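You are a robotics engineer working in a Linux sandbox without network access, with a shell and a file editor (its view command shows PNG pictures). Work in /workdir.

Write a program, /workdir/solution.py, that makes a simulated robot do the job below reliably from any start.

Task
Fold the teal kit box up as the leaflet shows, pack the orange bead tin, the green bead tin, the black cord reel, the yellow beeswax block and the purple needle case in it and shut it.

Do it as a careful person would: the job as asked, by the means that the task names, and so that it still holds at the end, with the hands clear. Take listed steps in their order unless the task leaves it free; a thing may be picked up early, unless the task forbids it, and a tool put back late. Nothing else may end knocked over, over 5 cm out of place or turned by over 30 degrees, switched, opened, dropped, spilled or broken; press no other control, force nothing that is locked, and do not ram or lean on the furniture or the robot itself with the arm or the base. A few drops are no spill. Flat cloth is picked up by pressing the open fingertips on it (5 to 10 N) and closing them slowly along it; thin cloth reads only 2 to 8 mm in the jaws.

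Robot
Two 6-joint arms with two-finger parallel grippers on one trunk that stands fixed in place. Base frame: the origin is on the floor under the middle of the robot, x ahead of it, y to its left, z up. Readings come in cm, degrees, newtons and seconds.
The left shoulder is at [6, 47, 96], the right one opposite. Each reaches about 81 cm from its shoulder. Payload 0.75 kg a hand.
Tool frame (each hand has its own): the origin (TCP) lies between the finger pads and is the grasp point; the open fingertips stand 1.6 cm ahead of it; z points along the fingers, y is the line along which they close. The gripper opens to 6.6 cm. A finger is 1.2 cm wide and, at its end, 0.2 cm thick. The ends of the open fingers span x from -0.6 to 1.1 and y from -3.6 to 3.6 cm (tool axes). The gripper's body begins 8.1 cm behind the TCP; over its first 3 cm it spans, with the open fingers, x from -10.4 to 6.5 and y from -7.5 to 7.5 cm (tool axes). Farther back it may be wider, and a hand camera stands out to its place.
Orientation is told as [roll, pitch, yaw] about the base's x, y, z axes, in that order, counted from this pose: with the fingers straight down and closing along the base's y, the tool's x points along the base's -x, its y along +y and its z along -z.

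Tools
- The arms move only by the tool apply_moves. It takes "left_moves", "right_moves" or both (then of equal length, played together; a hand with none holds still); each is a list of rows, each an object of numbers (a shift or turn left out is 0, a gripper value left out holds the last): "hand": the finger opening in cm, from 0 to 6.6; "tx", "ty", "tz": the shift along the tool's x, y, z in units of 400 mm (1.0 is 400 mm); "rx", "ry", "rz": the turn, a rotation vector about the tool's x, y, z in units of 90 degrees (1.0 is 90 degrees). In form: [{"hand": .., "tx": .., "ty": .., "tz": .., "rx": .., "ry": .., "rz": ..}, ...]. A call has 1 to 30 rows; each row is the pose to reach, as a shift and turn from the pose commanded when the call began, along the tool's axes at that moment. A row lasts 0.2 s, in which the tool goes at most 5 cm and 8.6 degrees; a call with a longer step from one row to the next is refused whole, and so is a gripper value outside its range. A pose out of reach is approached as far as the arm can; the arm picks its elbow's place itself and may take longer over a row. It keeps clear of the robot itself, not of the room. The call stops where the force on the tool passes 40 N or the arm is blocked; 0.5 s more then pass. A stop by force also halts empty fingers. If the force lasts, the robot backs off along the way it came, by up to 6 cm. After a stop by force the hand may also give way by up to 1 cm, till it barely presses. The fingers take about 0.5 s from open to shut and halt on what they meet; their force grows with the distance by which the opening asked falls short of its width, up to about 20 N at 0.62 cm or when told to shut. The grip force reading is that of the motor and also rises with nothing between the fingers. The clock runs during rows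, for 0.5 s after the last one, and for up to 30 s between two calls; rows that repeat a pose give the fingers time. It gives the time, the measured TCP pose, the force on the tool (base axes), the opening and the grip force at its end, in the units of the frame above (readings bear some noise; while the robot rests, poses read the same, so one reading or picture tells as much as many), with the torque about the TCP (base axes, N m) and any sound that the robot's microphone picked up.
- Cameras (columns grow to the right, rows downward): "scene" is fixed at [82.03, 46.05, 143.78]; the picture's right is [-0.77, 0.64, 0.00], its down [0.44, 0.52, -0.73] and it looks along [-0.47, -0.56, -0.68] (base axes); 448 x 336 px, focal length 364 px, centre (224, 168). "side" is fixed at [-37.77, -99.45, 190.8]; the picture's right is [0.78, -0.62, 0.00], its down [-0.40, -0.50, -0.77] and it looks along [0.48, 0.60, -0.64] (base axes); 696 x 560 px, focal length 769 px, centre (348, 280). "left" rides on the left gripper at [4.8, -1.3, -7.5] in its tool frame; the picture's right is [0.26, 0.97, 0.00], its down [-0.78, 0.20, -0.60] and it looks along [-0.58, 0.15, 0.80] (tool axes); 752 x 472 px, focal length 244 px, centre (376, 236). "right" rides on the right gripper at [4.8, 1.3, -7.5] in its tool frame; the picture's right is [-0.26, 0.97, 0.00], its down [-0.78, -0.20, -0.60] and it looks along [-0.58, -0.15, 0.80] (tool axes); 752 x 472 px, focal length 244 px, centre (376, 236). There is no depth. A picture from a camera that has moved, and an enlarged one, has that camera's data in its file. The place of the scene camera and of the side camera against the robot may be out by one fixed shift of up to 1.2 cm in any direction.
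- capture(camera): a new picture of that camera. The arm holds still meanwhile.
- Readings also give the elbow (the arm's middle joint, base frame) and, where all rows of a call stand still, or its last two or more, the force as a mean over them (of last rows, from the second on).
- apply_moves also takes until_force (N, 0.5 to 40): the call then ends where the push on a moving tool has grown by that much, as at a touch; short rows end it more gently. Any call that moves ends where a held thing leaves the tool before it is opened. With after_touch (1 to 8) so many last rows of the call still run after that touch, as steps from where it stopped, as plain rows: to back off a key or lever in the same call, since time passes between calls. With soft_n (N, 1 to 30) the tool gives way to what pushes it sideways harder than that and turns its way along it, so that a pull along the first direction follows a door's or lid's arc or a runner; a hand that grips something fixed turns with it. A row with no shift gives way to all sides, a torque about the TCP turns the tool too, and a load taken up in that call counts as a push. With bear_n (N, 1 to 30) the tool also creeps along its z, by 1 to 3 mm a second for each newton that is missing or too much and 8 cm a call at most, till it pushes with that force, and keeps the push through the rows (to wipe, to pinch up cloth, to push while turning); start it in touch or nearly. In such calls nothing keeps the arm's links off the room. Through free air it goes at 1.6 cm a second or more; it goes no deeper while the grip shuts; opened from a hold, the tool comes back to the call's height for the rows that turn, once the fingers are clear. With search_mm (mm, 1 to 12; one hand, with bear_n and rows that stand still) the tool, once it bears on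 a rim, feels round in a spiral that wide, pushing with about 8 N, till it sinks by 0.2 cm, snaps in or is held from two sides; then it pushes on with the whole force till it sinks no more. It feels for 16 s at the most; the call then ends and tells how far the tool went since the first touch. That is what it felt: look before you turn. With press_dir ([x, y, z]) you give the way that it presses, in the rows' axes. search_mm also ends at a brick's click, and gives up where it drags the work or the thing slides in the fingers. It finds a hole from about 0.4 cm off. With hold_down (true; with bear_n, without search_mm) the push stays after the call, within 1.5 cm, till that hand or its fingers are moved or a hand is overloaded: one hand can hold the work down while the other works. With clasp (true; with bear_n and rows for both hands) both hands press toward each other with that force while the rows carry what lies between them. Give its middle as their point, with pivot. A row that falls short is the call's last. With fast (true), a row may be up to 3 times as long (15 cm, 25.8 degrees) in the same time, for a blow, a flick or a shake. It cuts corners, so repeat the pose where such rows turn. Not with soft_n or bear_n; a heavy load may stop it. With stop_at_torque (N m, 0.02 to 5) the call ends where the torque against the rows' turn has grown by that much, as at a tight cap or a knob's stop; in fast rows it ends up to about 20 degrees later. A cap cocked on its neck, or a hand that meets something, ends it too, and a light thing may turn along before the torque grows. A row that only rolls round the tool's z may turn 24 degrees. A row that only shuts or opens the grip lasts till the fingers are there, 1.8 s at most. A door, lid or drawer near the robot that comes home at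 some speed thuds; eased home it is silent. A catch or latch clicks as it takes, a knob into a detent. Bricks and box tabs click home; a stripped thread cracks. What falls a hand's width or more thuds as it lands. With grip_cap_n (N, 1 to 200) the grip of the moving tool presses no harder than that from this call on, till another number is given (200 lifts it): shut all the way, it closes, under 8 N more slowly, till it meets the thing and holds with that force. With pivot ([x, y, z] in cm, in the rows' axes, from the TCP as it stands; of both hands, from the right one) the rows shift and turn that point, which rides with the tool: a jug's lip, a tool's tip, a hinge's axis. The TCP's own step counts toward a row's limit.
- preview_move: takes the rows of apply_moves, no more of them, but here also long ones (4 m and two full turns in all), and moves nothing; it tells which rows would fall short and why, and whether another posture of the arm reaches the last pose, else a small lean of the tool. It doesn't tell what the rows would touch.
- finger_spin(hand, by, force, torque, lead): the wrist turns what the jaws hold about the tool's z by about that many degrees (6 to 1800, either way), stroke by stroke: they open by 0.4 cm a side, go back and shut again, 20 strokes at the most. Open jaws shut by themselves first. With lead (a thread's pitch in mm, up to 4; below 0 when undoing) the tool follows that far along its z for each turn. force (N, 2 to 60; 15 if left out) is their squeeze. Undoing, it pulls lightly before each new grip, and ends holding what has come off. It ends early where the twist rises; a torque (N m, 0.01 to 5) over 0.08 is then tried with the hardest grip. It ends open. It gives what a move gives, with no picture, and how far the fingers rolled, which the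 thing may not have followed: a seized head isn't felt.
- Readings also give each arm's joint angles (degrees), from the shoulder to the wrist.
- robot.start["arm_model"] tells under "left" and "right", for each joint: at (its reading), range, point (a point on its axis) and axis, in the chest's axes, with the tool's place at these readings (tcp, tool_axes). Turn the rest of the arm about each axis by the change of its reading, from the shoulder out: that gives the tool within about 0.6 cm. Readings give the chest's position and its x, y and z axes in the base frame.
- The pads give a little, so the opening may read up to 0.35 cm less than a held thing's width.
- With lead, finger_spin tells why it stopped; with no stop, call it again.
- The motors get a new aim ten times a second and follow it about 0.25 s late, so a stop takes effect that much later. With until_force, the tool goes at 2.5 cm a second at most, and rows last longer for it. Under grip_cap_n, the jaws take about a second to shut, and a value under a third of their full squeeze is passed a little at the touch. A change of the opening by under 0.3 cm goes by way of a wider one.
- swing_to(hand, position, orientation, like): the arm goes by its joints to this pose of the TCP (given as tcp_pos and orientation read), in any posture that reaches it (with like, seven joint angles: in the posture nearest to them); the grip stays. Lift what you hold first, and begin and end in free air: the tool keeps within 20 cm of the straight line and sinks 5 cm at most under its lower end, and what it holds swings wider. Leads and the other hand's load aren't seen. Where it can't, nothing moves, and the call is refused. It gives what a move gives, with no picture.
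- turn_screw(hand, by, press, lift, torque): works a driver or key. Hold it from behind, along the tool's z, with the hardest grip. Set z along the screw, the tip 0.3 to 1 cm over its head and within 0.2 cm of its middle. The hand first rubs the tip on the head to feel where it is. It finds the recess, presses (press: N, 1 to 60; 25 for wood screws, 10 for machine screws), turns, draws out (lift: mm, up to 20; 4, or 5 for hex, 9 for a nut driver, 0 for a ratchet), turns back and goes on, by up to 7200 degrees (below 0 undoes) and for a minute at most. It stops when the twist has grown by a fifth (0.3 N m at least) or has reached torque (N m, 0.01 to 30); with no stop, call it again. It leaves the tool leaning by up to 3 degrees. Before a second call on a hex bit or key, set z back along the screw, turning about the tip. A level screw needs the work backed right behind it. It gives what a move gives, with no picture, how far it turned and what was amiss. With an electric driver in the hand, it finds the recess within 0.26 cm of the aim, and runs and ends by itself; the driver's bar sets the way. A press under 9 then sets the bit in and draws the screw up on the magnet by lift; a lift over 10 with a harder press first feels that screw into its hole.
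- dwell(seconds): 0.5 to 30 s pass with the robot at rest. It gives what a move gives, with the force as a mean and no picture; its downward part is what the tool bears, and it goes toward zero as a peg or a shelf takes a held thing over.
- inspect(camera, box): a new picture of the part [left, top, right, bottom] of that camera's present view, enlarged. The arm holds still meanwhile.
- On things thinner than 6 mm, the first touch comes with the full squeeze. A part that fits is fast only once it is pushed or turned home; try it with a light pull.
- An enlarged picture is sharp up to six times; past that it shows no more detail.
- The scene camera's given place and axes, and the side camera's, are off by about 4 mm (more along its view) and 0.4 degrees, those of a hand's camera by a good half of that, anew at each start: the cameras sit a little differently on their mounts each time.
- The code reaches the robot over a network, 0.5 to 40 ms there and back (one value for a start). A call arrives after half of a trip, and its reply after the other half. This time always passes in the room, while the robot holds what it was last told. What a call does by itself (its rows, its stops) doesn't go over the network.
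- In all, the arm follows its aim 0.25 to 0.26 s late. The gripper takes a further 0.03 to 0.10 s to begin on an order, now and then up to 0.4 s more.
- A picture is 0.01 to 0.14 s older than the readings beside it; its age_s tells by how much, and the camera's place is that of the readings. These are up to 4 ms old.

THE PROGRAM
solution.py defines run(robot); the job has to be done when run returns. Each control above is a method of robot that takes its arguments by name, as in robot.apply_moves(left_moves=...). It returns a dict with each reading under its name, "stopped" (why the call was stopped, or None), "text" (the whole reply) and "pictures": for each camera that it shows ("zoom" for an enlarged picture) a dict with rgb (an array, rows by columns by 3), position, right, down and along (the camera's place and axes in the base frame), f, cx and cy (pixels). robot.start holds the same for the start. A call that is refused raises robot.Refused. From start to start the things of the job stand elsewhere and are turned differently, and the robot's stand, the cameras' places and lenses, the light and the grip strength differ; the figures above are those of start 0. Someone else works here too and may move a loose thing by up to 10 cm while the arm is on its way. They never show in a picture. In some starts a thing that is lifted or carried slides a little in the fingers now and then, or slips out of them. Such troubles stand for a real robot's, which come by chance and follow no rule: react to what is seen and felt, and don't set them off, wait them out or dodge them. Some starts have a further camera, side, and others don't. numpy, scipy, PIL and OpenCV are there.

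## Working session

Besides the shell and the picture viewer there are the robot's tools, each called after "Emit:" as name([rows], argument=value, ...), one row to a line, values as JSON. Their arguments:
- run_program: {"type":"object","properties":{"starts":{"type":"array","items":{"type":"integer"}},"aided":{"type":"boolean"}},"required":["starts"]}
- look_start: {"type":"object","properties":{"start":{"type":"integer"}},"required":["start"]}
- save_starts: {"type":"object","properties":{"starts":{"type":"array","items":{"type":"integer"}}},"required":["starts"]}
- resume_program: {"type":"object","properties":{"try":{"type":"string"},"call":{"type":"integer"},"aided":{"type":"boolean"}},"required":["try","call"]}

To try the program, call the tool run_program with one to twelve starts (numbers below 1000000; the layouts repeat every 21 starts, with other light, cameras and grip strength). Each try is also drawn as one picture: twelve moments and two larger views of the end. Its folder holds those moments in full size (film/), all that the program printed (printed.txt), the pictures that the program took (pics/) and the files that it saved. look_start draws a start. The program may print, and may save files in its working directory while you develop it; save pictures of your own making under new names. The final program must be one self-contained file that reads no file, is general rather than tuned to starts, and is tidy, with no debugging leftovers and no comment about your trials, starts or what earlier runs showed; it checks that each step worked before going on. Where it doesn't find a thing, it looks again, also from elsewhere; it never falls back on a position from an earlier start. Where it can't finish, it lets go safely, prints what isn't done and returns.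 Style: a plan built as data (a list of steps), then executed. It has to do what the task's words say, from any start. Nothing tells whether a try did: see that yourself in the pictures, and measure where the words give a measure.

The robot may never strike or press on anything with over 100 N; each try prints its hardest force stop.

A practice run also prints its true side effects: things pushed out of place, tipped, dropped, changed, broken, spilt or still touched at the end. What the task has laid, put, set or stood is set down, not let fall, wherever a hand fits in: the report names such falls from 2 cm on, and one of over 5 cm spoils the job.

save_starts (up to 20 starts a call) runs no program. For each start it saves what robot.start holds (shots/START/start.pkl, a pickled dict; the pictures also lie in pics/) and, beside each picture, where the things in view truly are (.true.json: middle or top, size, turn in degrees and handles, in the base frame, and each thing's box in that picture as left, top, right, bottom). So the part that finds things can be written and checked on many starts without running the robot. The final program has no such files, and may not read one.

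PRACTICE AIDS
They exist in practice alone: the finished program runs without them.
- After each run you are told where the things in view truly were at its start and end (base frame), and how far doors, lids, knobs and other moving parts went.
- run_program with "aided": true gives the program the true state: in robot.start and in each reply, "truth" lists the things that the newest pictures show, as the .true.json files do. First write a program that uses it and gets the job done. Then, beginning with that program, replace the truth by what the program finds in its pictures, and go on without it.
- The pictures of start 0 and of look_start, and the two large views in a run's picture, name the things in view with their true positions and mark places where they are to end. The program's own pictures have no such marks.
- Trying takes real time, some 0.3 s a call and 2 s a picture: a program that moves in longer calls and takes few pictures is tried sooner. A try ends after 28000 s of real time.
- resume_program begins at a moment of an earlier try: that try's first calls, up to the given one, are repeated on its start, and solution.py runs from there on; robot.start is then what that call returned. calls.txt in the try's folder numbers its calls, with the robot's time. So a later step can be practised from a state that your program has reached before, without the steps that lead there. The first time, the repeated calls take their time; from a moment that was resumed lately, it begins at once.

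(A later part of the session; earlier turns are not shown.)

```bash
cd /workdir && f(){ awk "/^# $2/{f=1} f" runs/083_start$1/log.txt | grep -v " end \| look \|^= est\|level\|STOP\|shut\|scoop\|tilt\|carry$3" | sed 's/stopped in//; s/(the readings.*//; s/ w6.6. g0 F-\?[0-9]*//; s/the force on the tool passed its limit at/F/' | cut -c1-130; }; f 0 "front wall" | head -48; echo; f 4 "wall top" '\|grip\|turned' | head -30
```

```text
# front wall call 292 t=578
  301 grip [[5.4,2.8],[5.59,2.72]] w0.21 g20 F3 | FW1 WT57 IW9 @35.8,9.1,179 t0
  302 lifted [[2.69,5.59],[2.89,5.64]] w0.21 g20 F-3 | FW38 WT57 IW9 @35.8,9.1,180 t0
! front wall:  row 9 (right hand): F 43 N 
= tru FW29 WT57 IW9 LS80 LF78 LB87 RS74 RF75 RB85 @35.9,9.3,178 t0
# front wall call 308 t=604
! front wall:  row 6 (right hand): F 40 N 
= tru FW28 WT57 IW9 LS80 LF78 LB87 RS73 RF75 RB85 @36.0,9.5,178 t0
# inner wall call 320 t=621
  330 under [[0.03,6.75],[4.18,1.61]] w6.61 g2 F9 | FW21 WT56 IW9 @36.0,9.5,178 t0
  331 upright [[-4.13,9.74],[-0.14,4.51]] w6.58 g0 F7 | FW95 WT49 IW9 @36.1,9.5,178 t0
  332 roll 45 [[-3.54,8.53],[-0.79,4.45]] w4.93 g1 F6 | FW104 WT49 IW9 @36.1,9.5,178 t0
  333 roll 75 [[-4.68,6.71],[-0.96,4.3]] w4.44 g0 F14 | FW106 WT49 IW9 @36.1,9.5,178 t0
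  334 roll 90 [[-5.22,5.81],[-1.06,4.26]] w4.44 g0 F17 | FW108 WT49 IW9 @36.1,9.5,178 t0
  335 roll 105 [[-5.16,4.72],[-1.13,4.21]] w4.06 g0 F15 | FW109 WT58 IW9 @36.1,9.5,178 t0
  336 roll 120 [[-5.33,4.58],[-1.23,4.11]] w4.13 g1 F24 | FW111 WT57 IW9 @36.1,9.5,178 t0
  337 roll 135 [[-5.32,4.13],[-2.1,3.7]] w3.25 g1 F23 | FW124 WT57 IW9 @36.1,9.5,178 t0
  338 roll 150 [[-4.9,3.93],[-2.41,3.53]] w2.52 g0 F18 | FW129 WT48 IW8 @36.1,9.5,178 t0
  340 squeeze [[-2.44,3.72],[-2.44,3.72]] w0.00 g14 F11 | FW126 WT54 IW7 @36.1,9.5,178 t0
  341 square [[-2.7,3.49],[-2.7,3.49]] w0.00 g14 F30 | FW130 WT64 IW6 @36.1,9.5,178 t0
! inner wall:  row 4 (right hand): F 44 N 
= tru FW73 WT57 IW9 LS62 LF92 LB87 RS63 RF92 RB85 @36.5,9.6,178 t0
# inner wall call 348 t=661
  355 under [[-2.85,8.38],[1.22,3.18]] | FW75 WT56 IW9 @36.5,9.7,178 t0
  356 upright [[-4.38,8.99],[-0.3,3.79]] | FW100 WT45 IW8 @36.5,9.7,178 t3
  357 roll 76.53 [[-4.27,5.29],[-0.39,3.0]] w4.51 g1 F3 | FW105 WT52 IW10 @36.5,9.7,178 t0
  358 roll 75 [[-4.47,5.5],[-0.5,3.09]] w4.65 g4 F4 | FW106 WT53 IW10 @36.5,9.7,178 t1
  359 roll 90 [[-4.8,4.56],[-0.54,3.09]] w4.51 g0 F4 | FW108 WT62 IW9 @36.5,9.7,178 t0
  360 roll 105 [[-4.64,3.52],[-0.6,3.12]] w4.06 g1 F4 | FW109 WT75 IW10 @36.5,9.7,178 t0
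  361 roll 120 [[-4.68,3.14],[-0.56,2.78]] w4.13 g2 F9 | FW110 WT78 IW11 @36.5,9.7,178 t0
  362 roll 135 [[-4.46,2.93],[-1.02,2.58]] w3.46 g5 F14 | FW120 WT74 IW12 @36.5,9.7,178 t0
  363 roll 150 [[-4.04,2.81],[-1.27,2.45]] w2.80 g8 F16 | FW125 WT75 IW11 @36.5,9.7,178 t0
  365 squeeze [[-2.78,3.28],[-1.74,3.14]] w1.05 g18 F7 | FW125 WT88 IW7 @36.5,9.7,178 t0
  366 square [[-2.92,3.13],[-1.94,3.09]] w0.98 g17 F28 | FW128 WT87 IW3 @36.5,9.7,178 t0
! inner wall:  row 3 (right hand): F 45 N 
= tru FW80 WT74 IW9 LS8 LF105 LB87 RS8 RF105 RB85 @36.9,9.8,179 t0
# inner wall call 377 t=702
  387 under [[-3.16,8.42],[0.94,3.23]] | FW82 WT70 IW9 @36.9,9.8,179 t0
  388 upright [[-4.53,9.12],[-0.47,3.9]] | FW104 WT60 IW9 @36.9,9.8,179 t3
  389 roll 80.22 [[-4.82,5.06],[-0.87,3.03]] w4.44 g1 F1 | FW116 WT57 IW9 @36.9,9.8,179 t0
  390 roll 75 [[-5.13,5.54],[-1.34,3.22]] w4.44 g1 F0 | FW123 WT56 IW9 @36.9,9.8,179 t2
  391 roll 90 [[-5.01,4.44],[-0.84,3.0]] w4.41 g1 F4 | FW116 WT56 IW9 @36.9,9.8,179 t0
  392 roll 105 [[-5.22,3.48],[-1.21,3.06]] w4.03 g0 F3 | FW121 WT59 IW9 @36.9,9.8,179 t0
  393 roll 120 [[-5.23,2.79],[-1.16,2.44]] w4.09 g2 F5 | FW127 WT62 IW9 @36.9,9.8,179 t0
  394 roll 135 [[-5.02,2.56],[-1.68,2.21]] w3.36 g2 F11 | FW136 WT57 IW9 @36.9,9.8,179 t0
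  395 roll 150 [[-4.42,2.47],[-1.75,2.14]] w2.69 g3 F11 | FW138 WT58 IW10 @36.9,9.8,179 t0
  397 squeeze [[-3.09,2.96],[-1.98,2.81]] w1.12 g20 F6 | FW133 WT79 IW3 @36.9,9.9,179 t0
  398 square [[-3.3,2.68],[-2.22,2.64]] w1.08 g20 F24 | FW138 WT75 IW-2 @36.9,9.9,179 t0

# wall top call 206 t=416
  206 route [42.0,26.0,-40.0] 3.22 11.95 1 w6.35 g0 F1 | FW0 WT-0 IW-0 @37.9,26.3,-132 t0
= tru WT16 LS83 LF72 LB84 RS79 RF77 RB87 @41.1,26.9,-40 t0
# wall top call 235 t=467
= tru WT32 LS83 LF72 LB84 RS79 RF77 RB86 @41.1,27.2,-40 t0
# wall top call 251 t=494
= tru WT33 IW36 LS83 LF72 LB84 RS79 RF77 RB86 @41.3,27.5,-40 t0
# front wall call 261 t=513
  261 route [34.0,14.0,-180.0] 2.47 90.86 1 w6.59 g0 F-2 | FW-0 WT33 IW36 @41.3,27.5,-40 t0
  261 aside yellow beeswax block w6.59 g0 F-2 | FW-0 WT33 IW36 @41.3,27.5,-40 t0
  264 measured right [39.55,3.19,1.42] [39.87,2.74,5.71] [59.0,-4.06,45.0] w6.59 g0 F1 | FW-0 WT33 IW36 @41.3,27.5,-40 t0
  277 aside orange bead tin w6.59 g0 F-5 | FW-0 WT33 IW36 @41.3,27.5,-40 t0
  277 aside green bead tin w6.59 g0 F-5 | FW-0 WT33 IW36 @41.3,27.5,-40 t0
  290 aside orange bead tin w6.57 g0 F0 | FW0 WT33 IW36 @33.6,13.7,180 t0
  292 measured left [30.15,1.4,-76.83] None [49.0,10.94,-60.0] w6.57 g0 F1 | FW0 WT33 IW36 @33.6,13.7,180 t0
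! front wall:  row 6 (right hand): F 40 N 
= tru WT33 IW36 LS78 LF72 LB82 RS74 RF77 RB86 @33.6,14.0,-180 t0
# front wall call 314 t=591
! front wall:  row 6 (right hand): F 40 N 
= tru WT33 IW36 LS76 LF72 LB82 RS72 RF77 RB86 @33.6,14.2,-180 t0
# front wall call 324 t=606
  324 aside green bead tin w6.57 g0 F2 | FW0 WT33 IW36 @33.6,14.2,-180 t0
  326 measured left [28.65,9.6,52.17] None [49.0,5.94,-210.0] w6.57 g0 F3 | FW0 WT33 IW36 @33.6,14.2,-180 t0
! front wall:  row 6 (right hand): F 40 N 
= tru WT33 IW36 LS76 LF72 LB82 RS72 RF77 RB85 @33.6,14.3,179 t0
# front wall call 344 t=630
  344 aside orange bead tin w6.57 g0 F1 | FW0 WT33 IW36 @33.6,14.3,179 t0
  344 aside green bead tin w6.57 g0 F1 | FW0 WT33 IW36 @33.6,14.3,179 t0
! front wall:  row 6 (right hand): F 40 N 
  heard thud, thud
```

```bash
cd /workdir && wc -l src/* && cat src/a_core.py src/b_box.py
```

```text
  333 src/a_core.py
  336 src/b_box.py
  240 src/c_room.py
  493 src/d_tasks.py
  510 src/e_job.py
 1912 total
"""Folds a flat mailer box, packs five things in it and shuts it.

The left hand folds; the right hand steadies the box and fetches far things. A model of the
box (its place and the angle of every crease) is fitted to the hand cameras' pictures after
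each step, and a step is repeated until the model shows that it is done.
Lengths are in cm, angles in degrees (joint angles in radians), forces in newtons.
"""
import re
from typing import NamedTuple

import cv2
import numpy as np
from scipy import ndimage, sparse
from scipy.sparse import csgraph
from scipy.spatial import KDTree
from scipy.spatial.transform import Rotation

# ---------------------------------------------------------------- geometry

TABLE = 74.0
CARD = 0.28
X, Y, UP = np.eye(3)
ZERO = np.zeros(3)
norm = np.linalg.norm


class Trouble(Exception):
    """A step can't be carried out as things stand."""


def sin(angle):
    return np.sin(np.radians(angle))


def cos(angle):
    return np.cos(np.radians(angle))


def heading(angle):
    return np.array([cos(angle), sin(angle)])


def bearing(vector):
    return np.degrees(np.arctan2(vector[1], vector[0]))


def wrap(angle, half=180.0):
    return (angle + half) % (2 * half) - half


def turn(vector):
    """Rotation matrices of rotation vectors in degrees."""
    return Rotation.from_rotvec(np.radians(vector)).as_matrix()


def turn_between(first, second):
    """The rotation vector, in the first frame's axes, that leads to the second."""
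    return np.degrees(Rotation.from_matrix(first.T @ second).as_rotvec())


def aim_tool(along, closing):
    """Tool axes with the fingers along one direction, closing along another."""
    z = along / norm(along)
    y = closing - z * (closing @ z)
    y = y / norm(y)
    return np.column_stack([np.cross(y, z), y, z])


def level(angle):
    return np.array([cos(angle), sin(angle), 0])


def on_table(place, height=0.0):
    return np.array([place[0], place[1], TABLE + height])


def densify(table, steps):
    """Rows between those of a table, so that no column changes by more than its step."""
    table, rows = np.array(table, float), []
    for first, last in zip(table, table[1:]):
        count = int(np.ceil(max(abs(last - first) / steps)))
        rows += list(np.linspace(first, last, count + 1)[:-1])
    return rows + [table[-1]]


# ---------------------------------------------------------------- the arms

SHOULDER = {'left': np.array([6.0, 47, 96]), 'right': np.array([6.0, -47, 96])}
UPPER_ARM = np.array([5.955, 0, 30])
FOREARM = 30.0
HAND = 19.97
FLANGE = np.array([[0, 0, 1.0], [0, 1, 0], [-1, 0, 0]])
FINGERS_DOWN = np.diag([-1.0, 1, -1])
JOINT_LOW = np.radians([-172, -101, 5, -172, 12, -172])
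JOINT_HIGH = np.radians([172, 68, 175, 172, 124, 172])
JOINT_STIFFNESS = np.array([80, 160, 240, 60, 200, 10.0])
JOINT_FRICTION = np.radians([0.27, 0.79, 0.44, 0.13, 0.1, 0.32])
JOINT_SAG = np.radians([0, 0.17, 0.18, 1.1, 0.3, 0])
TIP = 1.69
TIPS = UP * TIP
WIDE = 6.6


def forward(side, q):
    """TCP, tool axes, and a point and the direction of each joint's axis."""
    frames = [np.eye(3)]
    for axis, angle in zip((UP, Y, Y, X, Y, X), np.degrees(q) - [0, 0, 90, 0, 0, 0]):
        frames.append(frames[-1] @ turn(axis * angle))
    shoulder = SHOULDER[side]
    elbow = shoulder + frames[2] @ UPPER_ARM
    wrist = elbow + frames[3][:, 0] * FOREARM
    axes = np.array([frame[:, i] for frame, i in zip(frames, (2, 1, 1, 0, 1, 0))])
    points = np.array([shoulder, shoulder, elbow, wrist, wrist, wrist])
    return wrist + frames[6][:, 0] * HAND, frames[6] @ FLANGE, points, axes


def inverse(side, tcp, rot):
    """Joint angles and the wrist's distance from the shoulder, for one pose or many."""
    w = tcp - rot[..., 2] * HAND - SHOULDER[side]
    upper, slant = norm(UPPER_ARM), np.arctan2(UPPER_ARM[0], UPPER_ARM[2])
    stretch = norm(w, axis=-1)
    d = np.clip(stretch, 5, upper + FOREARM - 0.01)
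    waist = np.arctan2(w[..., 1], w[..., 0])
    lift = (np.arctan2(norm(w[..., :2], axis=-1), w[..., 2]) - slant
            - np.arccos((upper ** 2 + d ** 2 - FOREARM ** 2) / (2 * upper * d)))
    elbow = np.pi + slant - np.arccos((upper ** 2 + FOREARM ** 2 - d ** 2) / (2 * upper * FOREARM))
    forearm = Rotation.from_euler('ZY', np.stack([waist, lift + elbow - np.pi / 2], -1)).as_matrix()
    m = np.swapaxes(forearm, -1, -2) @ rot @ FLANGE.T
    return np.stack([waist, lift, elbow, np.arctan2(m[..., 1, 0], -m[..., 2, 0]),
                     np.arccos(np.clip(m[..., 0, 0], -1, 1)),
                     np.arctan2(m[..., 0, 1], m[..., 0, 2])], -1), stretch


class Way(NamedTuple):
    """A waypoint: the point `tip` of the tool is at `point` and pushes with `force`."""
    point: np.ndarray
    rot: np.ndarray
    tip: np.ndarray = TIPS
    grip: float = None
    force: np.ndarray = ZERO

    @property
    def tcp(self):
        return self.point - self.rot @ self.tip

    def shifted(self, by):
        return self._replace(point=self.point + by)

    def pushing(self, force):
        return self._replace(force=force)

    def opened(self, grip):
        return self._replace(grip=grip)

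    def placed(self, place):
        """This waypoint when what it belongs to is moved from the origin to (x, y, yaw)."""
        axes = turn(UP * place[2])
        return self._replace(point=axes @ self.point + [place[0], place[1], 0], rot=axes @ self.rot)


def between(first, last, step, angle):
    """Evenly spaced waypoints that lead from one to another."""
    start = first.tcp + first.rot @ last.tip
    spin = turn_between(first.rot, last.rot)
    count = int(np.ceil(max(norm(last.point - start) / step, norm(spin) / angle,
                            norm(last.force - first.force) / 6, 0.5)))
    return [Way(start + (last.point - start) * t, first.rot @ turn(spin * t), last.tip, last.grip,
                first.force + (last.force - first.force) * t)
            for t in np.arange(1, count + 1) / count]


class Arm:
    """One arm, driven in true coordinates: zero errors, sag, friction and give are allowed for."""

    def __init__(self, robot, side):
        self.robot, self.side, self.reply = robot, side, robot.start
        self.signs = np.array([-1, 1, 1, -1, 1, -1]) if side == 'left' else np.ones(6)
        self.errors = np.zeros(12)  # six joint zeros, then the camera's shift and turn
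        self.heard, self.grip = [], WIDE
        tcp, rot = self.read_pose()
        picture = robot.start['pictures'][side]
        self.mount = rot.T @ (picture['position'] - tcp), rot.T @ camera_axes(picture)
        self.take_stock()

    def read_pose(self):
        angles = self.reply[self.side + '_orientation']
        rot = Rotation.from_euler('xyz', angles, degrees=True).as_matrix() @ FINGERS_DOWN
        return np.array(self.reply[self.side + '_tcp_pos']), rot

    @property
    def joints(self):
        return inverse(self.side, *self.read_pose())[0] + self.errors[:6]

    @property
    def width(self):
        return self.reply[self.side + '_gripper_width']

    @property
    def squeeze(self):
        return self.reply[self.side + '_gripper_force']

    def where(self, tip=TIPS):
        """The waypoint at which the tool really is."""
        tcp, rot = forward(self.side, self.joints)[:2]
        return Way(tcp + rot @ tip, rot, tip)

    def take_stock(self):
        """Starts anew from the measured pose, as the robot does after a stop."""
        self.way, self.goal, self.sent = self.where(), self.joints, Way(*self.read_pose(), ZERO)
        self.sliding, self.trim = np.zeros(6), np.zeros(6)

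    def command(self, way, follow=True):
        """The pose to order so that the tool comes to rest at this waypoint."""
        q = inverse(self.side, way.tcp, way.rot)[0] + self.trim
        _, rot, points, axes = forward(self.side, q)
        torque = np.sum(axes * np.cross(way.point - points, way.force), 1) / 100
        if follow:
            self.sliding = np.clip(self.sliding + wrap(np.degrees(q - self.goal)) / 0.15, -1, 1)
            if norm(way.force) > 1:
                self.sliding[1:3] = np.clip(torque[1:3] / 0.6, -1, 1)
        self.goal = q
        masses = ((0.8, (points[1] + points[2]) / 2, 2), (0.7, 0.45 * points[2] + 0.55 * points[3], 3),
                  (0.75, points[3] + rot @ [-1, 0, 7], 6))
        weight = sum(mass * np.sum(axes * np.cross(centre - points, -UP), 1) * (np.arange(6) < carriers)
                     for mass, centre, carriers in masses) * 0.0981
        order = (q - self.errors[:6] + JOINT_FRICTION * self.sliding - JOINT_SAG * weight
                 + torque / JOINT_STIFFNESS)
        return Way(*forward(self.side, order)[:2], ZERO, way.grip)

    def call(self, name, **arguments):
        self.reply = getattr(self.robot, name)(**arguments)
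        self.heard.append(self.reply.get('heard', ''))
        return self.reply['stopped']

    def swing(self, way):
        """Goes by the joints to a waypoint in free air."""
        self.goal, self.trim = self.joints, np.zeros(6)
        order = self.command(way)
        angles = Rotation.from_matrix(order.rot @ FINGERS_DOWN).as_euler('xyz', degrees=True)
        like = np.degrees(np.insert(self.goal * self.signs, 2, 0))
        try:
            stopped = self.call('swing_to', hand=self.side, position=order.point.tolist(),
                                orientation=angles.tolist(), like=like.tolist())
        except self.robot.Refused as refusal:
            self.take_stock()
            raise Trouble(f'the {self.side} arm finds no way: {refusal}')
        self.way, self.sent = way, order
        if stopped:
            self.take_stock()
            raise Trouble(stopped)

    def send(self, orders, **options):
        """Plays ordered poses as rows; a stop because the jaws lost touch is no mishap."""
        steps, last = [], self.sent
        for order in orders:
            steps += between(last, order, 4.7, 8.2)
            last = order
        while steps:
            rows, batch, steps = [], steps[:30], steps[30:]
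            for order in batch:
                shift = self.sent.rot.T @ (order.point - self.sent.point) / 40
                spin = turn_between(self.sent.rot, order.rot) / 90
                rows.append(dict(zip(('tx', 'ty', 'tz', 'rx', 'ry', 'rz'), map(float, (*shift, *spin)))))
                if order.grip is not None and abs(order.grip - self.grip) > 0.3 * (0 < order.grip < WIDE):
                    self.grip = rows[-1]['hand'] = float(np.clip(order.grip, 0, WIDE))
            if 'bear_n' in options:
                options.update(press_dir=(self.sent.rot.T @ -UP).tolist(), hold_down=True)
            stopped = self.call('apply_moves', **{self.side + '_moves': rows}, **options)
            self.sent = batch[-1]
            if stopped:
                row, self.grip = re.search(r'row (\d+)', stopped), np.inf
                if not (row and 'held thing' in stopped):
                    self.take_stock()
                    raise Trouble(stopped)
                self.sent, rest = Way(*self.read_pose(), ZERO), batch[int(row[1]) - 1:] + steps
                if 'bear_n' in options:
                    rest = [order.shifted(UP * (self.sent.point - rest[0].point)[2]) for order in rest + rest[-1:] * 3]
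                steps = between(self.sent, rest[0], 4.7, 8.2) + rest[1:]

    def spread(self, ways, step, angle):
        path = []
        for way in ways:
            path += between(path[-1] if path else self.way, way, step, angle)
        return path

    def move(self, *ways, hold=0, step=2.5, angle=6, **options):
        """Follows waypoints in straight lines and stays for `hold` more rows."""
        path = self.spread(ways, step, angle)
        orders = [self.command(way) for way in path]
        self.way = path[-1]
        self.send(orders + orders[-1:] * hold, **options)

    def bear(self, *ways, press, pull=ZERO, hold=0, **options):
        """Follows waypoints while the robot keeps the tool pressed down with a set force."""
        before, force = self.way.force, pull - UP * press
        path = self.spread([way.pushing(before) for way in ways], 3, 6)
        path += path[-1:] * hold
        orders = []
        for i, way in enumerate(path):
            plain = self.command(way, False)
            order = self.command(way.pushing(before + (force - before) * min(1, (i + 1) / min(3, len(path)))), False)
            orders.append(order.shifted(UP * (plain.point - order.point + (plain.rot - order.rot) @ way.tip)[2]))
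        self.send(orders, bear_n=press, **options)
        last = path[-1]
        self.way = last.shifted(UP * (self.where(last.tip).point - last.point)[2]).pushing(force)
        self.sent = self.command(self.way)

    def settle(self, *ways, within=0.1, tries=3, **options):
        """Moves to a waypoint, then corrects what the readings show to be left over."""
        self.move(*ways, hold=1, **options)
        way = self.way
        for _ in range(tries):
            if norm(way.point - self.where(way.tip).point) < within:
                break
            left_over = inverse(self.side, way.tcp, way.rot)[0] - self.joints
            self.trim = np.clip(self.trim + 0.8 * left_over, -0.05, 0.05)
            self.move(way, hold=1)

    def rise(self, height):
        """Lets go, lifts the fingertips to this height over the table and opens the hand."""
        way = self.way.pushing(ZERO).opened(min(WIDE, self.width + 0.9))
        lift = max(0, TABLE + height - way.point[2])
        self.move(way, way.shifted(UP * lift * 0.7), way.shifted(UP * lift).opened(WIDE),
                  step=3, hold=1, grip_cap_n=200)

    def wait(self, seconds):
        self.call('dwell', seconds=seconds)


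def camera_axes(picture):
    axes = np.column_stack([picture['right'], picture['down'], picture['along']])
    return Rotation.from_matrix(axes).as_matrix()


# ---------------------------------------------------------------- the box model

def rectangle(half, near, far):
    return [(-half, near), (half, near), (half, far), (-half, far)]


def blank_panels():
    """name: (parent, a point of the crease, the direction away from it, outlines) in the flat blank."""
    tabs = [[(s * 3.05, -15.5), (s * 3.25, -15.8), (s * 6.45, -15.8), (s * 6.6, -15.5)] for s in (1, -1)]
    panels = {
        'base': (None, (0, 0), (0, 1), [rectangle(8.65, -6.4, 6.4)]),
        'front wall': ('base', (0, -6.4), (0, -1), [rectangle(8.8, -10.7, -6.4)]),
        'wall top': ('front wall', (0, -10.7), (0, -1), [rectangle(8.43, -11.35, -10.7)]),
        'inner wall': ('wall top', (0, -11.35), (0, -1),
                       [[(-8.15, -15.5), (8.15, -15.5), (8.42, -11.35), (-8.42, -11.35)]] + tabs),
        'back wall': ('base', (0, 6.4), (0, 1), [rectangle(8.75, 6.4, 10.75)]),
        'lid': ('back wall', (0, 10.75), (0, 1), [rectangle(8.2, 10.75, 22.55)]),
        'flap': ('lid', (0, 22.55), (0, 1), [[(-7.8, 22.55), (7.8, 22.55), (6.6, 26.15), (-6.6, 26.15)]]),
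< truncated lines 360-393 >
...((*out, 0, out @ a))
                if length > 1:
                    edges += [(i, *(a + along * t), z, *along, 0) for z in (0, CARD)
                              for t in np.linspace(0.3, length - 0.3, int(length / 0.55))]
            grid = np.mgrid[-12.6:13:1.4, -15.1:26:1.4].reshape(2, -1).T
            inside = np.all([grid @ bound[:2] < bound[3] for bound in bounds[2:]], 0)
            faces += [(i, *point, CARD / 2) for point in grid[inside]]
            planes.append(bounds + bounds[-1:] * (8 - len(bounds)))
            owners.append(i)
    return np.array(edges), np.array(faces), np.array(planes), np.array(owners)


def carried_by():
    """Entry [i, j] tells whether panel i turns with crease j."""
    table = np.eye(len(NAMES), dtype=bool)
    for i, name in enumerate(NAMES[1:], 1):
        table[i] |= table[NAMES.index(PANELS[name][0])]
    return table


EDGES, FACES, PLANES, PLANE_PANEL = blank_shapes()
EDGE_PANEL = EDGES[:, 0].astype(int)
CARRIED = carried_by()


class Box:
    """The box in one state: where each panel, crease and edge lies."""

    def __init__(self, state):
        self.state = np.array(state, float)
        self.origin, self.axes = on_table(self.state), turn(UP * self.state[2])
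        rots, shifts, pivots, hinges = [self.axes], [self.origin], [self.origin], [UP]
        for name in NAMES[1:]:
            parent, point, away, _ = PANELS[name]
            rot, shift = rots[NAMES.index(parent)], shifts[NAMES.index(parent)]
            point = np.array([*point, CARD / 2])
            pivots.append(shift + rot @ point)
            hinges.append(rot @ [away[1], -away[0], 0])
            rots.append(turn(hinges[-1] * self[name]) @ rot)
            shifts.append(pivots[-1] - rots[-1] @ point)
        self.rots, self.shifts, self.pivots, self.hinges = map(np.array, (rots, shifts, pivots, hinges))

    def __getitem__(self, name):
        return self.state[SLOT[name]]

    def folded(self, angles):
        state = self.state.copy()
        for name, angle in angles.items():
            state[SLOT[name]] = angle
        return Box(state)

    @property
    def place(self):
        return self.state[:3]

    def moved(self, place):
        return Box([*place, *self.state[3:]])

    def at(self, x, y, z=0.0):
        return self.origin + self.axes @ [x, y, z]

    def points(self, table):
        panel = table[:, 0].astype(int)
        return np.einsum('nij,nj->ni', self.rots[panel], table[:, 1:4]) + self.shifts[panel]

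    def shows_face(self, eye, rays):
        """Which rays meet a teal face first, rather than a brown edge or nothing."""
        normals = np.einsum('pij,pkj->kpi', self.rots[PLANE_PANEL], PLANES[..., :3])
        depth = PLANES[..., 3].T + np.sum(normals * (self.shifts[PLANE_PANEL] - eye), 2)
        slope = normals.astype(np.float32) @ rays.T.astype(np.float32) + np.float32(1e-9)
        reach = depth.astype(np.float32)[..., None] / slope
        entries = np.where(slope < 0, reach, np.float32(0))
        entry, leave = entries.max(0), np.where(slope > 0, reach, np.float32(1e6)).min(0)
        hit = np.where((entry < leave) & (entry > 0), entry, np.inf)
        return np.where(entries[:2].max(0) == entry, hit, np.inf).min(0) < np.minimum(hit.min(0) + 1e-4, 1e5)


# ---------------------------------------------------------------- seeing the box

FINGER_OUTLINES = (np.array([(-9, 128), (90, 148), (303, 151), (304, 190), (186, 414), (120, 480), (-9, 480)]),
                   np.array([(456, 192), (615, 273), (760, 297), (760, 480), (495, 480), (481, 440), (439, 215)]))
HAND_LENS = 244.0, np.array([376.0, 236.0])
CAMERA_WOBBLE = np.array([0.03] * 3 + [0.0015] * 3)
ARM_DOUBT = np.array([0.04, 0.03, 0.03, 0.07, 0.07, 0.07, 0.2, 0.2, 0.25, 0.005, 0.005, 0.005])


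def finger_outlines(side):
    """The open fingers' outlines in a hand camera, as slopes of the rays."""
    return [(outline - HAND_LENS[1]) / HAND_LENS[0] * [1 if side == 'left' else -1, 1] for outline in FINGER_OUTLINES]


class View:
    """A picture, and the camera's pose as far as the arm's errors are known."""

    def __init__(self, picture, arm=None):
        self.arm, self.f, self.centre = arm, picture['f'], np.array([picture['cx'], picture['cy']]) - 0.5
        self.rgb = cv2.GaussianBlur(picture['rgb'].astype(np.float32), (0, 0), 0.8)
        self.teal = self.rgb[..., 1:].mean(2) - self.rgb[..., 0]
        self.clear = np.ones(self.teal.shape, np.float32)
        self.eye, self.axes, self.wobble = np.array(picture['position']), camera_axes(picture), np.zeros(6)
        if arm:
            cv2.fillPoly(self.clear, [np.int32(o * self.f + self.centre) for o in finger_outlines(arm.side)], 0)
            rot = self.axes @ arm.mount[1].T
            self.joints = inverse(arm.side, self.eye - rot @ arm.mount[0], rot)[0]
            self.pose_camera()
        is_teal = self.teal > 0.22 * self.rgb[..., 1] + 2
        self.card = np.where(is_teal, 1, np.where(self.rgb.max(2) < 60, 0, -1)).astype(np.float32) * self.clear

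    def pose_camera(self):
        arm = self.arm
        tcp, self.tool, self.pivots, self.hinges = forward(arm.side, self.joints + arm.errors[:6])
        self.eye = tcp + self.tool @ (arm.mount[0] + arm.errors[6:9] + self.wobble[:3])
        self.axes = self.tool @ turn(np.degrees(arm.errors[9:] + self.wobble[3:])) @ arm.mount[1]

    def project(self, points):
        local = (points - self.eye) @ self.axes
        depth = np.maximum(local[..., 2], 0.1)
        return self.centre + self.f * local[..., :2] / depth[..., None], depth

    def rays(self, pixels):
        return np.concatenate([(pixels - self.centre) / self.f, np.ones_like(pixels[..., :1])], -1) @ self.axes.T

    @staticmethod
    def sample(image, pixels):
        return cv2.remap(image, np.clip(pixels, -9, 9999).astype(np.float32), None, cv2.INTER_LINEAR)

    def colours(self, points):
        """The colours at a grid of points; not a number where they can't be seen."""
        pixels, depth = self.project(points)
        seen = (self.sample(self.clear, pixels) > 0.99) & (depth > 5)
        return np.where(seen[..., None], self.sample(self.rgb, pixels) + 8, np.nan)

    def match(self, box, radius, chosen=slice(None)):
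        """Looks for the card's visible edges within a distance of where the model has them."""
        index = np.arange(len(EDGES))[chosen]
        points = box.points(EDGES[index])
        pixels, depth = self.project(points)
        along = self.project(points + 0.1 * np.einsum('nij,nj->ni', box.rots[EDGE_PANEL[index]], EDGES[index, 4:]))[0] - pixels
        length = norm(along, axis=1) + 1e-9
        across = along[:, ::-1] * [1, -1] / length[:, None]
        keep = (depth > 4) & (length * depth > 0.035 * self.f) & (self.sample(self.clear, pixels[None])[0] > 0.99)
        index, pixels, depth, across = index[keep], pixels[keep], depth[keep], across[keep]
        faces = box.shows_face(self.eye, self.rays(np.concatenate([pixels - 0.7 * across, pixels + 0.7 * across])))
        sign = faces[:len(index)].astype(int) - faces[len(index):]
        index, pixels, depth, across = (a[sign != 0] for a in (index, pixels, depth, across * sign[:, None]))
        if not len(index):
            return Matches(self, index, pixels, across, np.zeros(0, bool))
        span = max(2.0, radius * self.f / np.median(depth))
        steps = np.arange(-np.ceil(span) - 2, np.ceil(span) + 2.1, 0.5)
        line = pixels[:, None] + across[:, None] * steps[:, None]
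        teal, clear = self.sample(self.teal, line), self.sample(self.clear, line) > 0.99
        drop = teal[:, :-4] - teal[:, 4:]
        inner = np.pad(teal, ((0, 0), (2, 2)), 'edge')
        inner, outer = inner[:, :-8], inner[:, 8:]
        real = (inner > 8) & (inner - outer > 0.6 * (inner + 12)) & clear[:, :-4] & clear[:, 4:]
        peak = real[:, 1:-1] & (drop[:, 1:-1] >= drop[:, :-2]) & (drop[:, 1:-1] > drop[:, 2:])
        best = np.where(peak, abs(steps[3:-3]), np.inf).argmin(1)
        rows = np.arange(len(index))
        before, top, after = (drop[rows, best + k] for k in range(3))
        offset = steps[3:-3][best] + 0.25 * (before - after) / np.minimum(before - 2 * top + after, -1e-6)
        return Matches(self, index, pixels + across * offset[:, None], across, peak[rows, best])


class Matches(NamedTuple):
    """Edge points that a view should show, where they were seen, and which were found at all."""
    view: View
    index: np.ndarray
    pixels: np.ndarray
    across: np.ndarray
    found: np.ndarray

    def misfit(self, box):
        """Distances of the found edges from the model's, and their slopes by state and by arm error."""
        view, index, across = self.view, self.index[self.found], self.across[self.found]
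        points = box.points(EDGES[index])
        pixels, depth = view.project(points)
        error = np.sum((pixels - self.pixels[self.found]) * across, 1) * depth / view.f
        normal = np.column_stack([across, -np.sum(across * (pixels - view.centre), 1) / view.f]) @ view.axes.T

        def by_turn(pivots, hinges):
            return np.cross(points, normal) @ hinges.T - normal @ np.cross(hinges, pivots).T

        by_state = np.radians(by_turn(box.pivots, box.hinges)) * CARRIED[EDGE_PANEL[index]]
        by_arm = [by_turn(view.pivots, view.hinges), normal @ view.tool, by_turn(view.eye[None], view.tool.T)]
        return error, np.column_stack([normal[:, :2], by_state]), -np.column_stack(by_arm)


def adjust(box, matches, prior, doubt, scale, wobble=CAMERA_WOBBLE, arms=(), rounds=3):
    """Robust least squares over the box's state, each view's wobble and, if given, the arms' errors."""
    first_view = STATE + 12 * len(arms)
    sigma = np.concatenate([doubt, *[ARM_DOUBT] * len(arms), *[wobble] * len(matches)])
    for _ in range(rounds):
        now = np.concatenate([box.state - prior, *[arm.errors for arm in arms], *[m.view.wobble for m in matches]])
        information, pull = np.diag(sigma ** -2.0), now / sigma ** 2
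        for k, match in enumerate(matches):
            error, by_state, by_arm = match.misfit(box)
            slopes = np.zeros((len(error), len(sigma)))
            slopes[:, :STATE], slopes[:, first_view + 6 * k:first_view + 6 * k + 6] = by_state, by_arm[:, 6:]
            if match.view.arm in arms:
                first = STATE + 12 * arms.index(match.view.arm)
                slopes[:, first:first + 12] = by_arm
            weighted = slopes.T / (1 + (error / scale) ** 2) / max(0.12, scale) ** 2
            information += weighted @ slopes
            pull += weighted @ error
        change = -np.linalg.solve(information, pull)
        box = Box(box.state + change[:STATE])
        for k, arm in enumerate(arms):
            arm.errors = arm.errors + change[STATE + 12 * k:STATE + 12 * k + 12]
        for k, match in enumerate(matches):
            match.view.wobble = match.view.wobble + change[first_view + 6 * k:first_view + 6 * k + 6]
            match.view.pose_camera()
    return box, np.sqrt(np.diag(np.linalg.inv(information)))[:STATE]


def refine(box, views, prior, doubt, radii=(1.6, 0.8, 0.4, 0.2), **options):
    """Draws the model onto the edges in the pictures, from coarse to fine."""
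    for radius in radii:
        box, spread = adjust(box, [view.match(box, radius) for view in views], prior, doubt, radius / 3, **options)
    return box, spread


def agreement(box, views, radius=0.13, chosen=slice(None)):
    """For each panel, how many edge points are found, and how many should be."""
    matches = [view.match(box, radius, chosen) for view in views]
    panels = np.concatenate([EDGE_PANEL[m.index] for m in matches])
    found = np.concatenate([m.found for m in matches])
    return np.bincount(panels, found, len(NAMES)), np.bincount(panels, None, len(NAMES))


def merit(box, views, radius=0.13, chosen=slice(None)):
    found, due = agreement(box, views, radius, chosen)
    return found.sum() - 0.4 * due.sum()


def search(box, views, span, yaw_span=180, count=3):
    """Places near the box's where its shape best covers the teal in the pictures."""
    shape = box.moved((0, 0, 0)).points(FACES)

    def scan(points, middle, reach, step, yaws):
        shifts = np.mgrid[-reach:reach + 0.1:step, -reach:reach + 0.1:step, 0:1].reshape(3, -1).T + [*middle, 0]
        results = []
        for yaw in yaws:
            spots = points @ turn(UP * yaw).T + shifts[:, None]
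            cover = sum(view.sample(view.card, view.project(spots)[0]).sum(1) for view in views)
            results.append((cover.max(), *shifts[cover.argmax(), :2], wrap(yaw)))
        return sorted(results, reverse=True)

    rough = []
    for _, *place in scan(shape[::3], box.state[:2], span, 2.0, box.state[2] + np.arange(-yaw_span, yaw_span + 1, 10.0)):
        if len(rough) < count and all(abs(wrap(place[2] - other[2])) > 25 for other in rough):
            rough.append(place)
    return [box.moved(scan(shape, place[:2], 2.1, 0.7, place[2] + np.arange(-9, 10, 3.0))[0][1:]) for place in rough]


def guess_creases(box, views, names, doubt):
    """Tries other angles for some creases and keeps the state that fits best."""
    chosen = CARRIED[EDGE_PANEL][:, [NAMES.index(name) for name in names]].any(1) & (np.arange(len(EDGES)) % 2 == 0)
    ticks = np.arange(0, 111, (5, 11, 18)[min(len(names), 3) - 1])
    trials = [box.folded(dict(zip(names, angles)))
              for angles in np.stack(np.meshgrid(*[ticks] * len(names)), -1).reshape(-1, len(names))]
    trials.sort(key=lambda trial: -merit(trial, views, 0.15 + 0.15 * len(names), chosen))
    fits = [refine(trial, views, trial.state, doubt, (0.6, 0.3, 0.2))[0] for trial in trials[:len(names) + 1]]
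    best = max(fits, key=lambda fit: merit(fit, views))
    gain = agreement(best, views)[0].sum() - agreement(box, views)[0].sum()
    return best if gain > 2 and merit(best, views) > merit(box, views) else box


def fit_box(box, views, doubt):
    """The state that fits the pictures, its spread, and the share of due edges that were found."""
    prior = box.state
    fits = [refine(box, views, prior, doubt, radii)[0] for radii in ((1.6, 0.8, 0.4, 0.2), (0.5, 0.3, 0.2))]
    box = max(fits, key=lambda fit: merit(fit, views))
    groups = [['left side'], ['right side'], ['front wall', 'wall top', 'inner wall'], ['back wall', 'lid']]
    groups += [[name] for name in NAMES if name.endswith(('ear', 'wing', 'flap'))]
    for group in groups:
        found, due = agreement(box, views)
        names = [name for name in group if doubt[SLOT[name]] > 5]
        panels = [NAMES.index(name) for name in group]
        if names and any(found[i] < 0.6 * due[i] + 1 for i in panels if NAMES[i] != 'wall top'):
            box = guess_creases(box, views, names, doubt)
    box, spread = refine(box, views, box.state, doubt, (0.2,))
    found, due = agreement(box, views)
    return box, spread, found.sum() / max(due.sum(), 60)
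```

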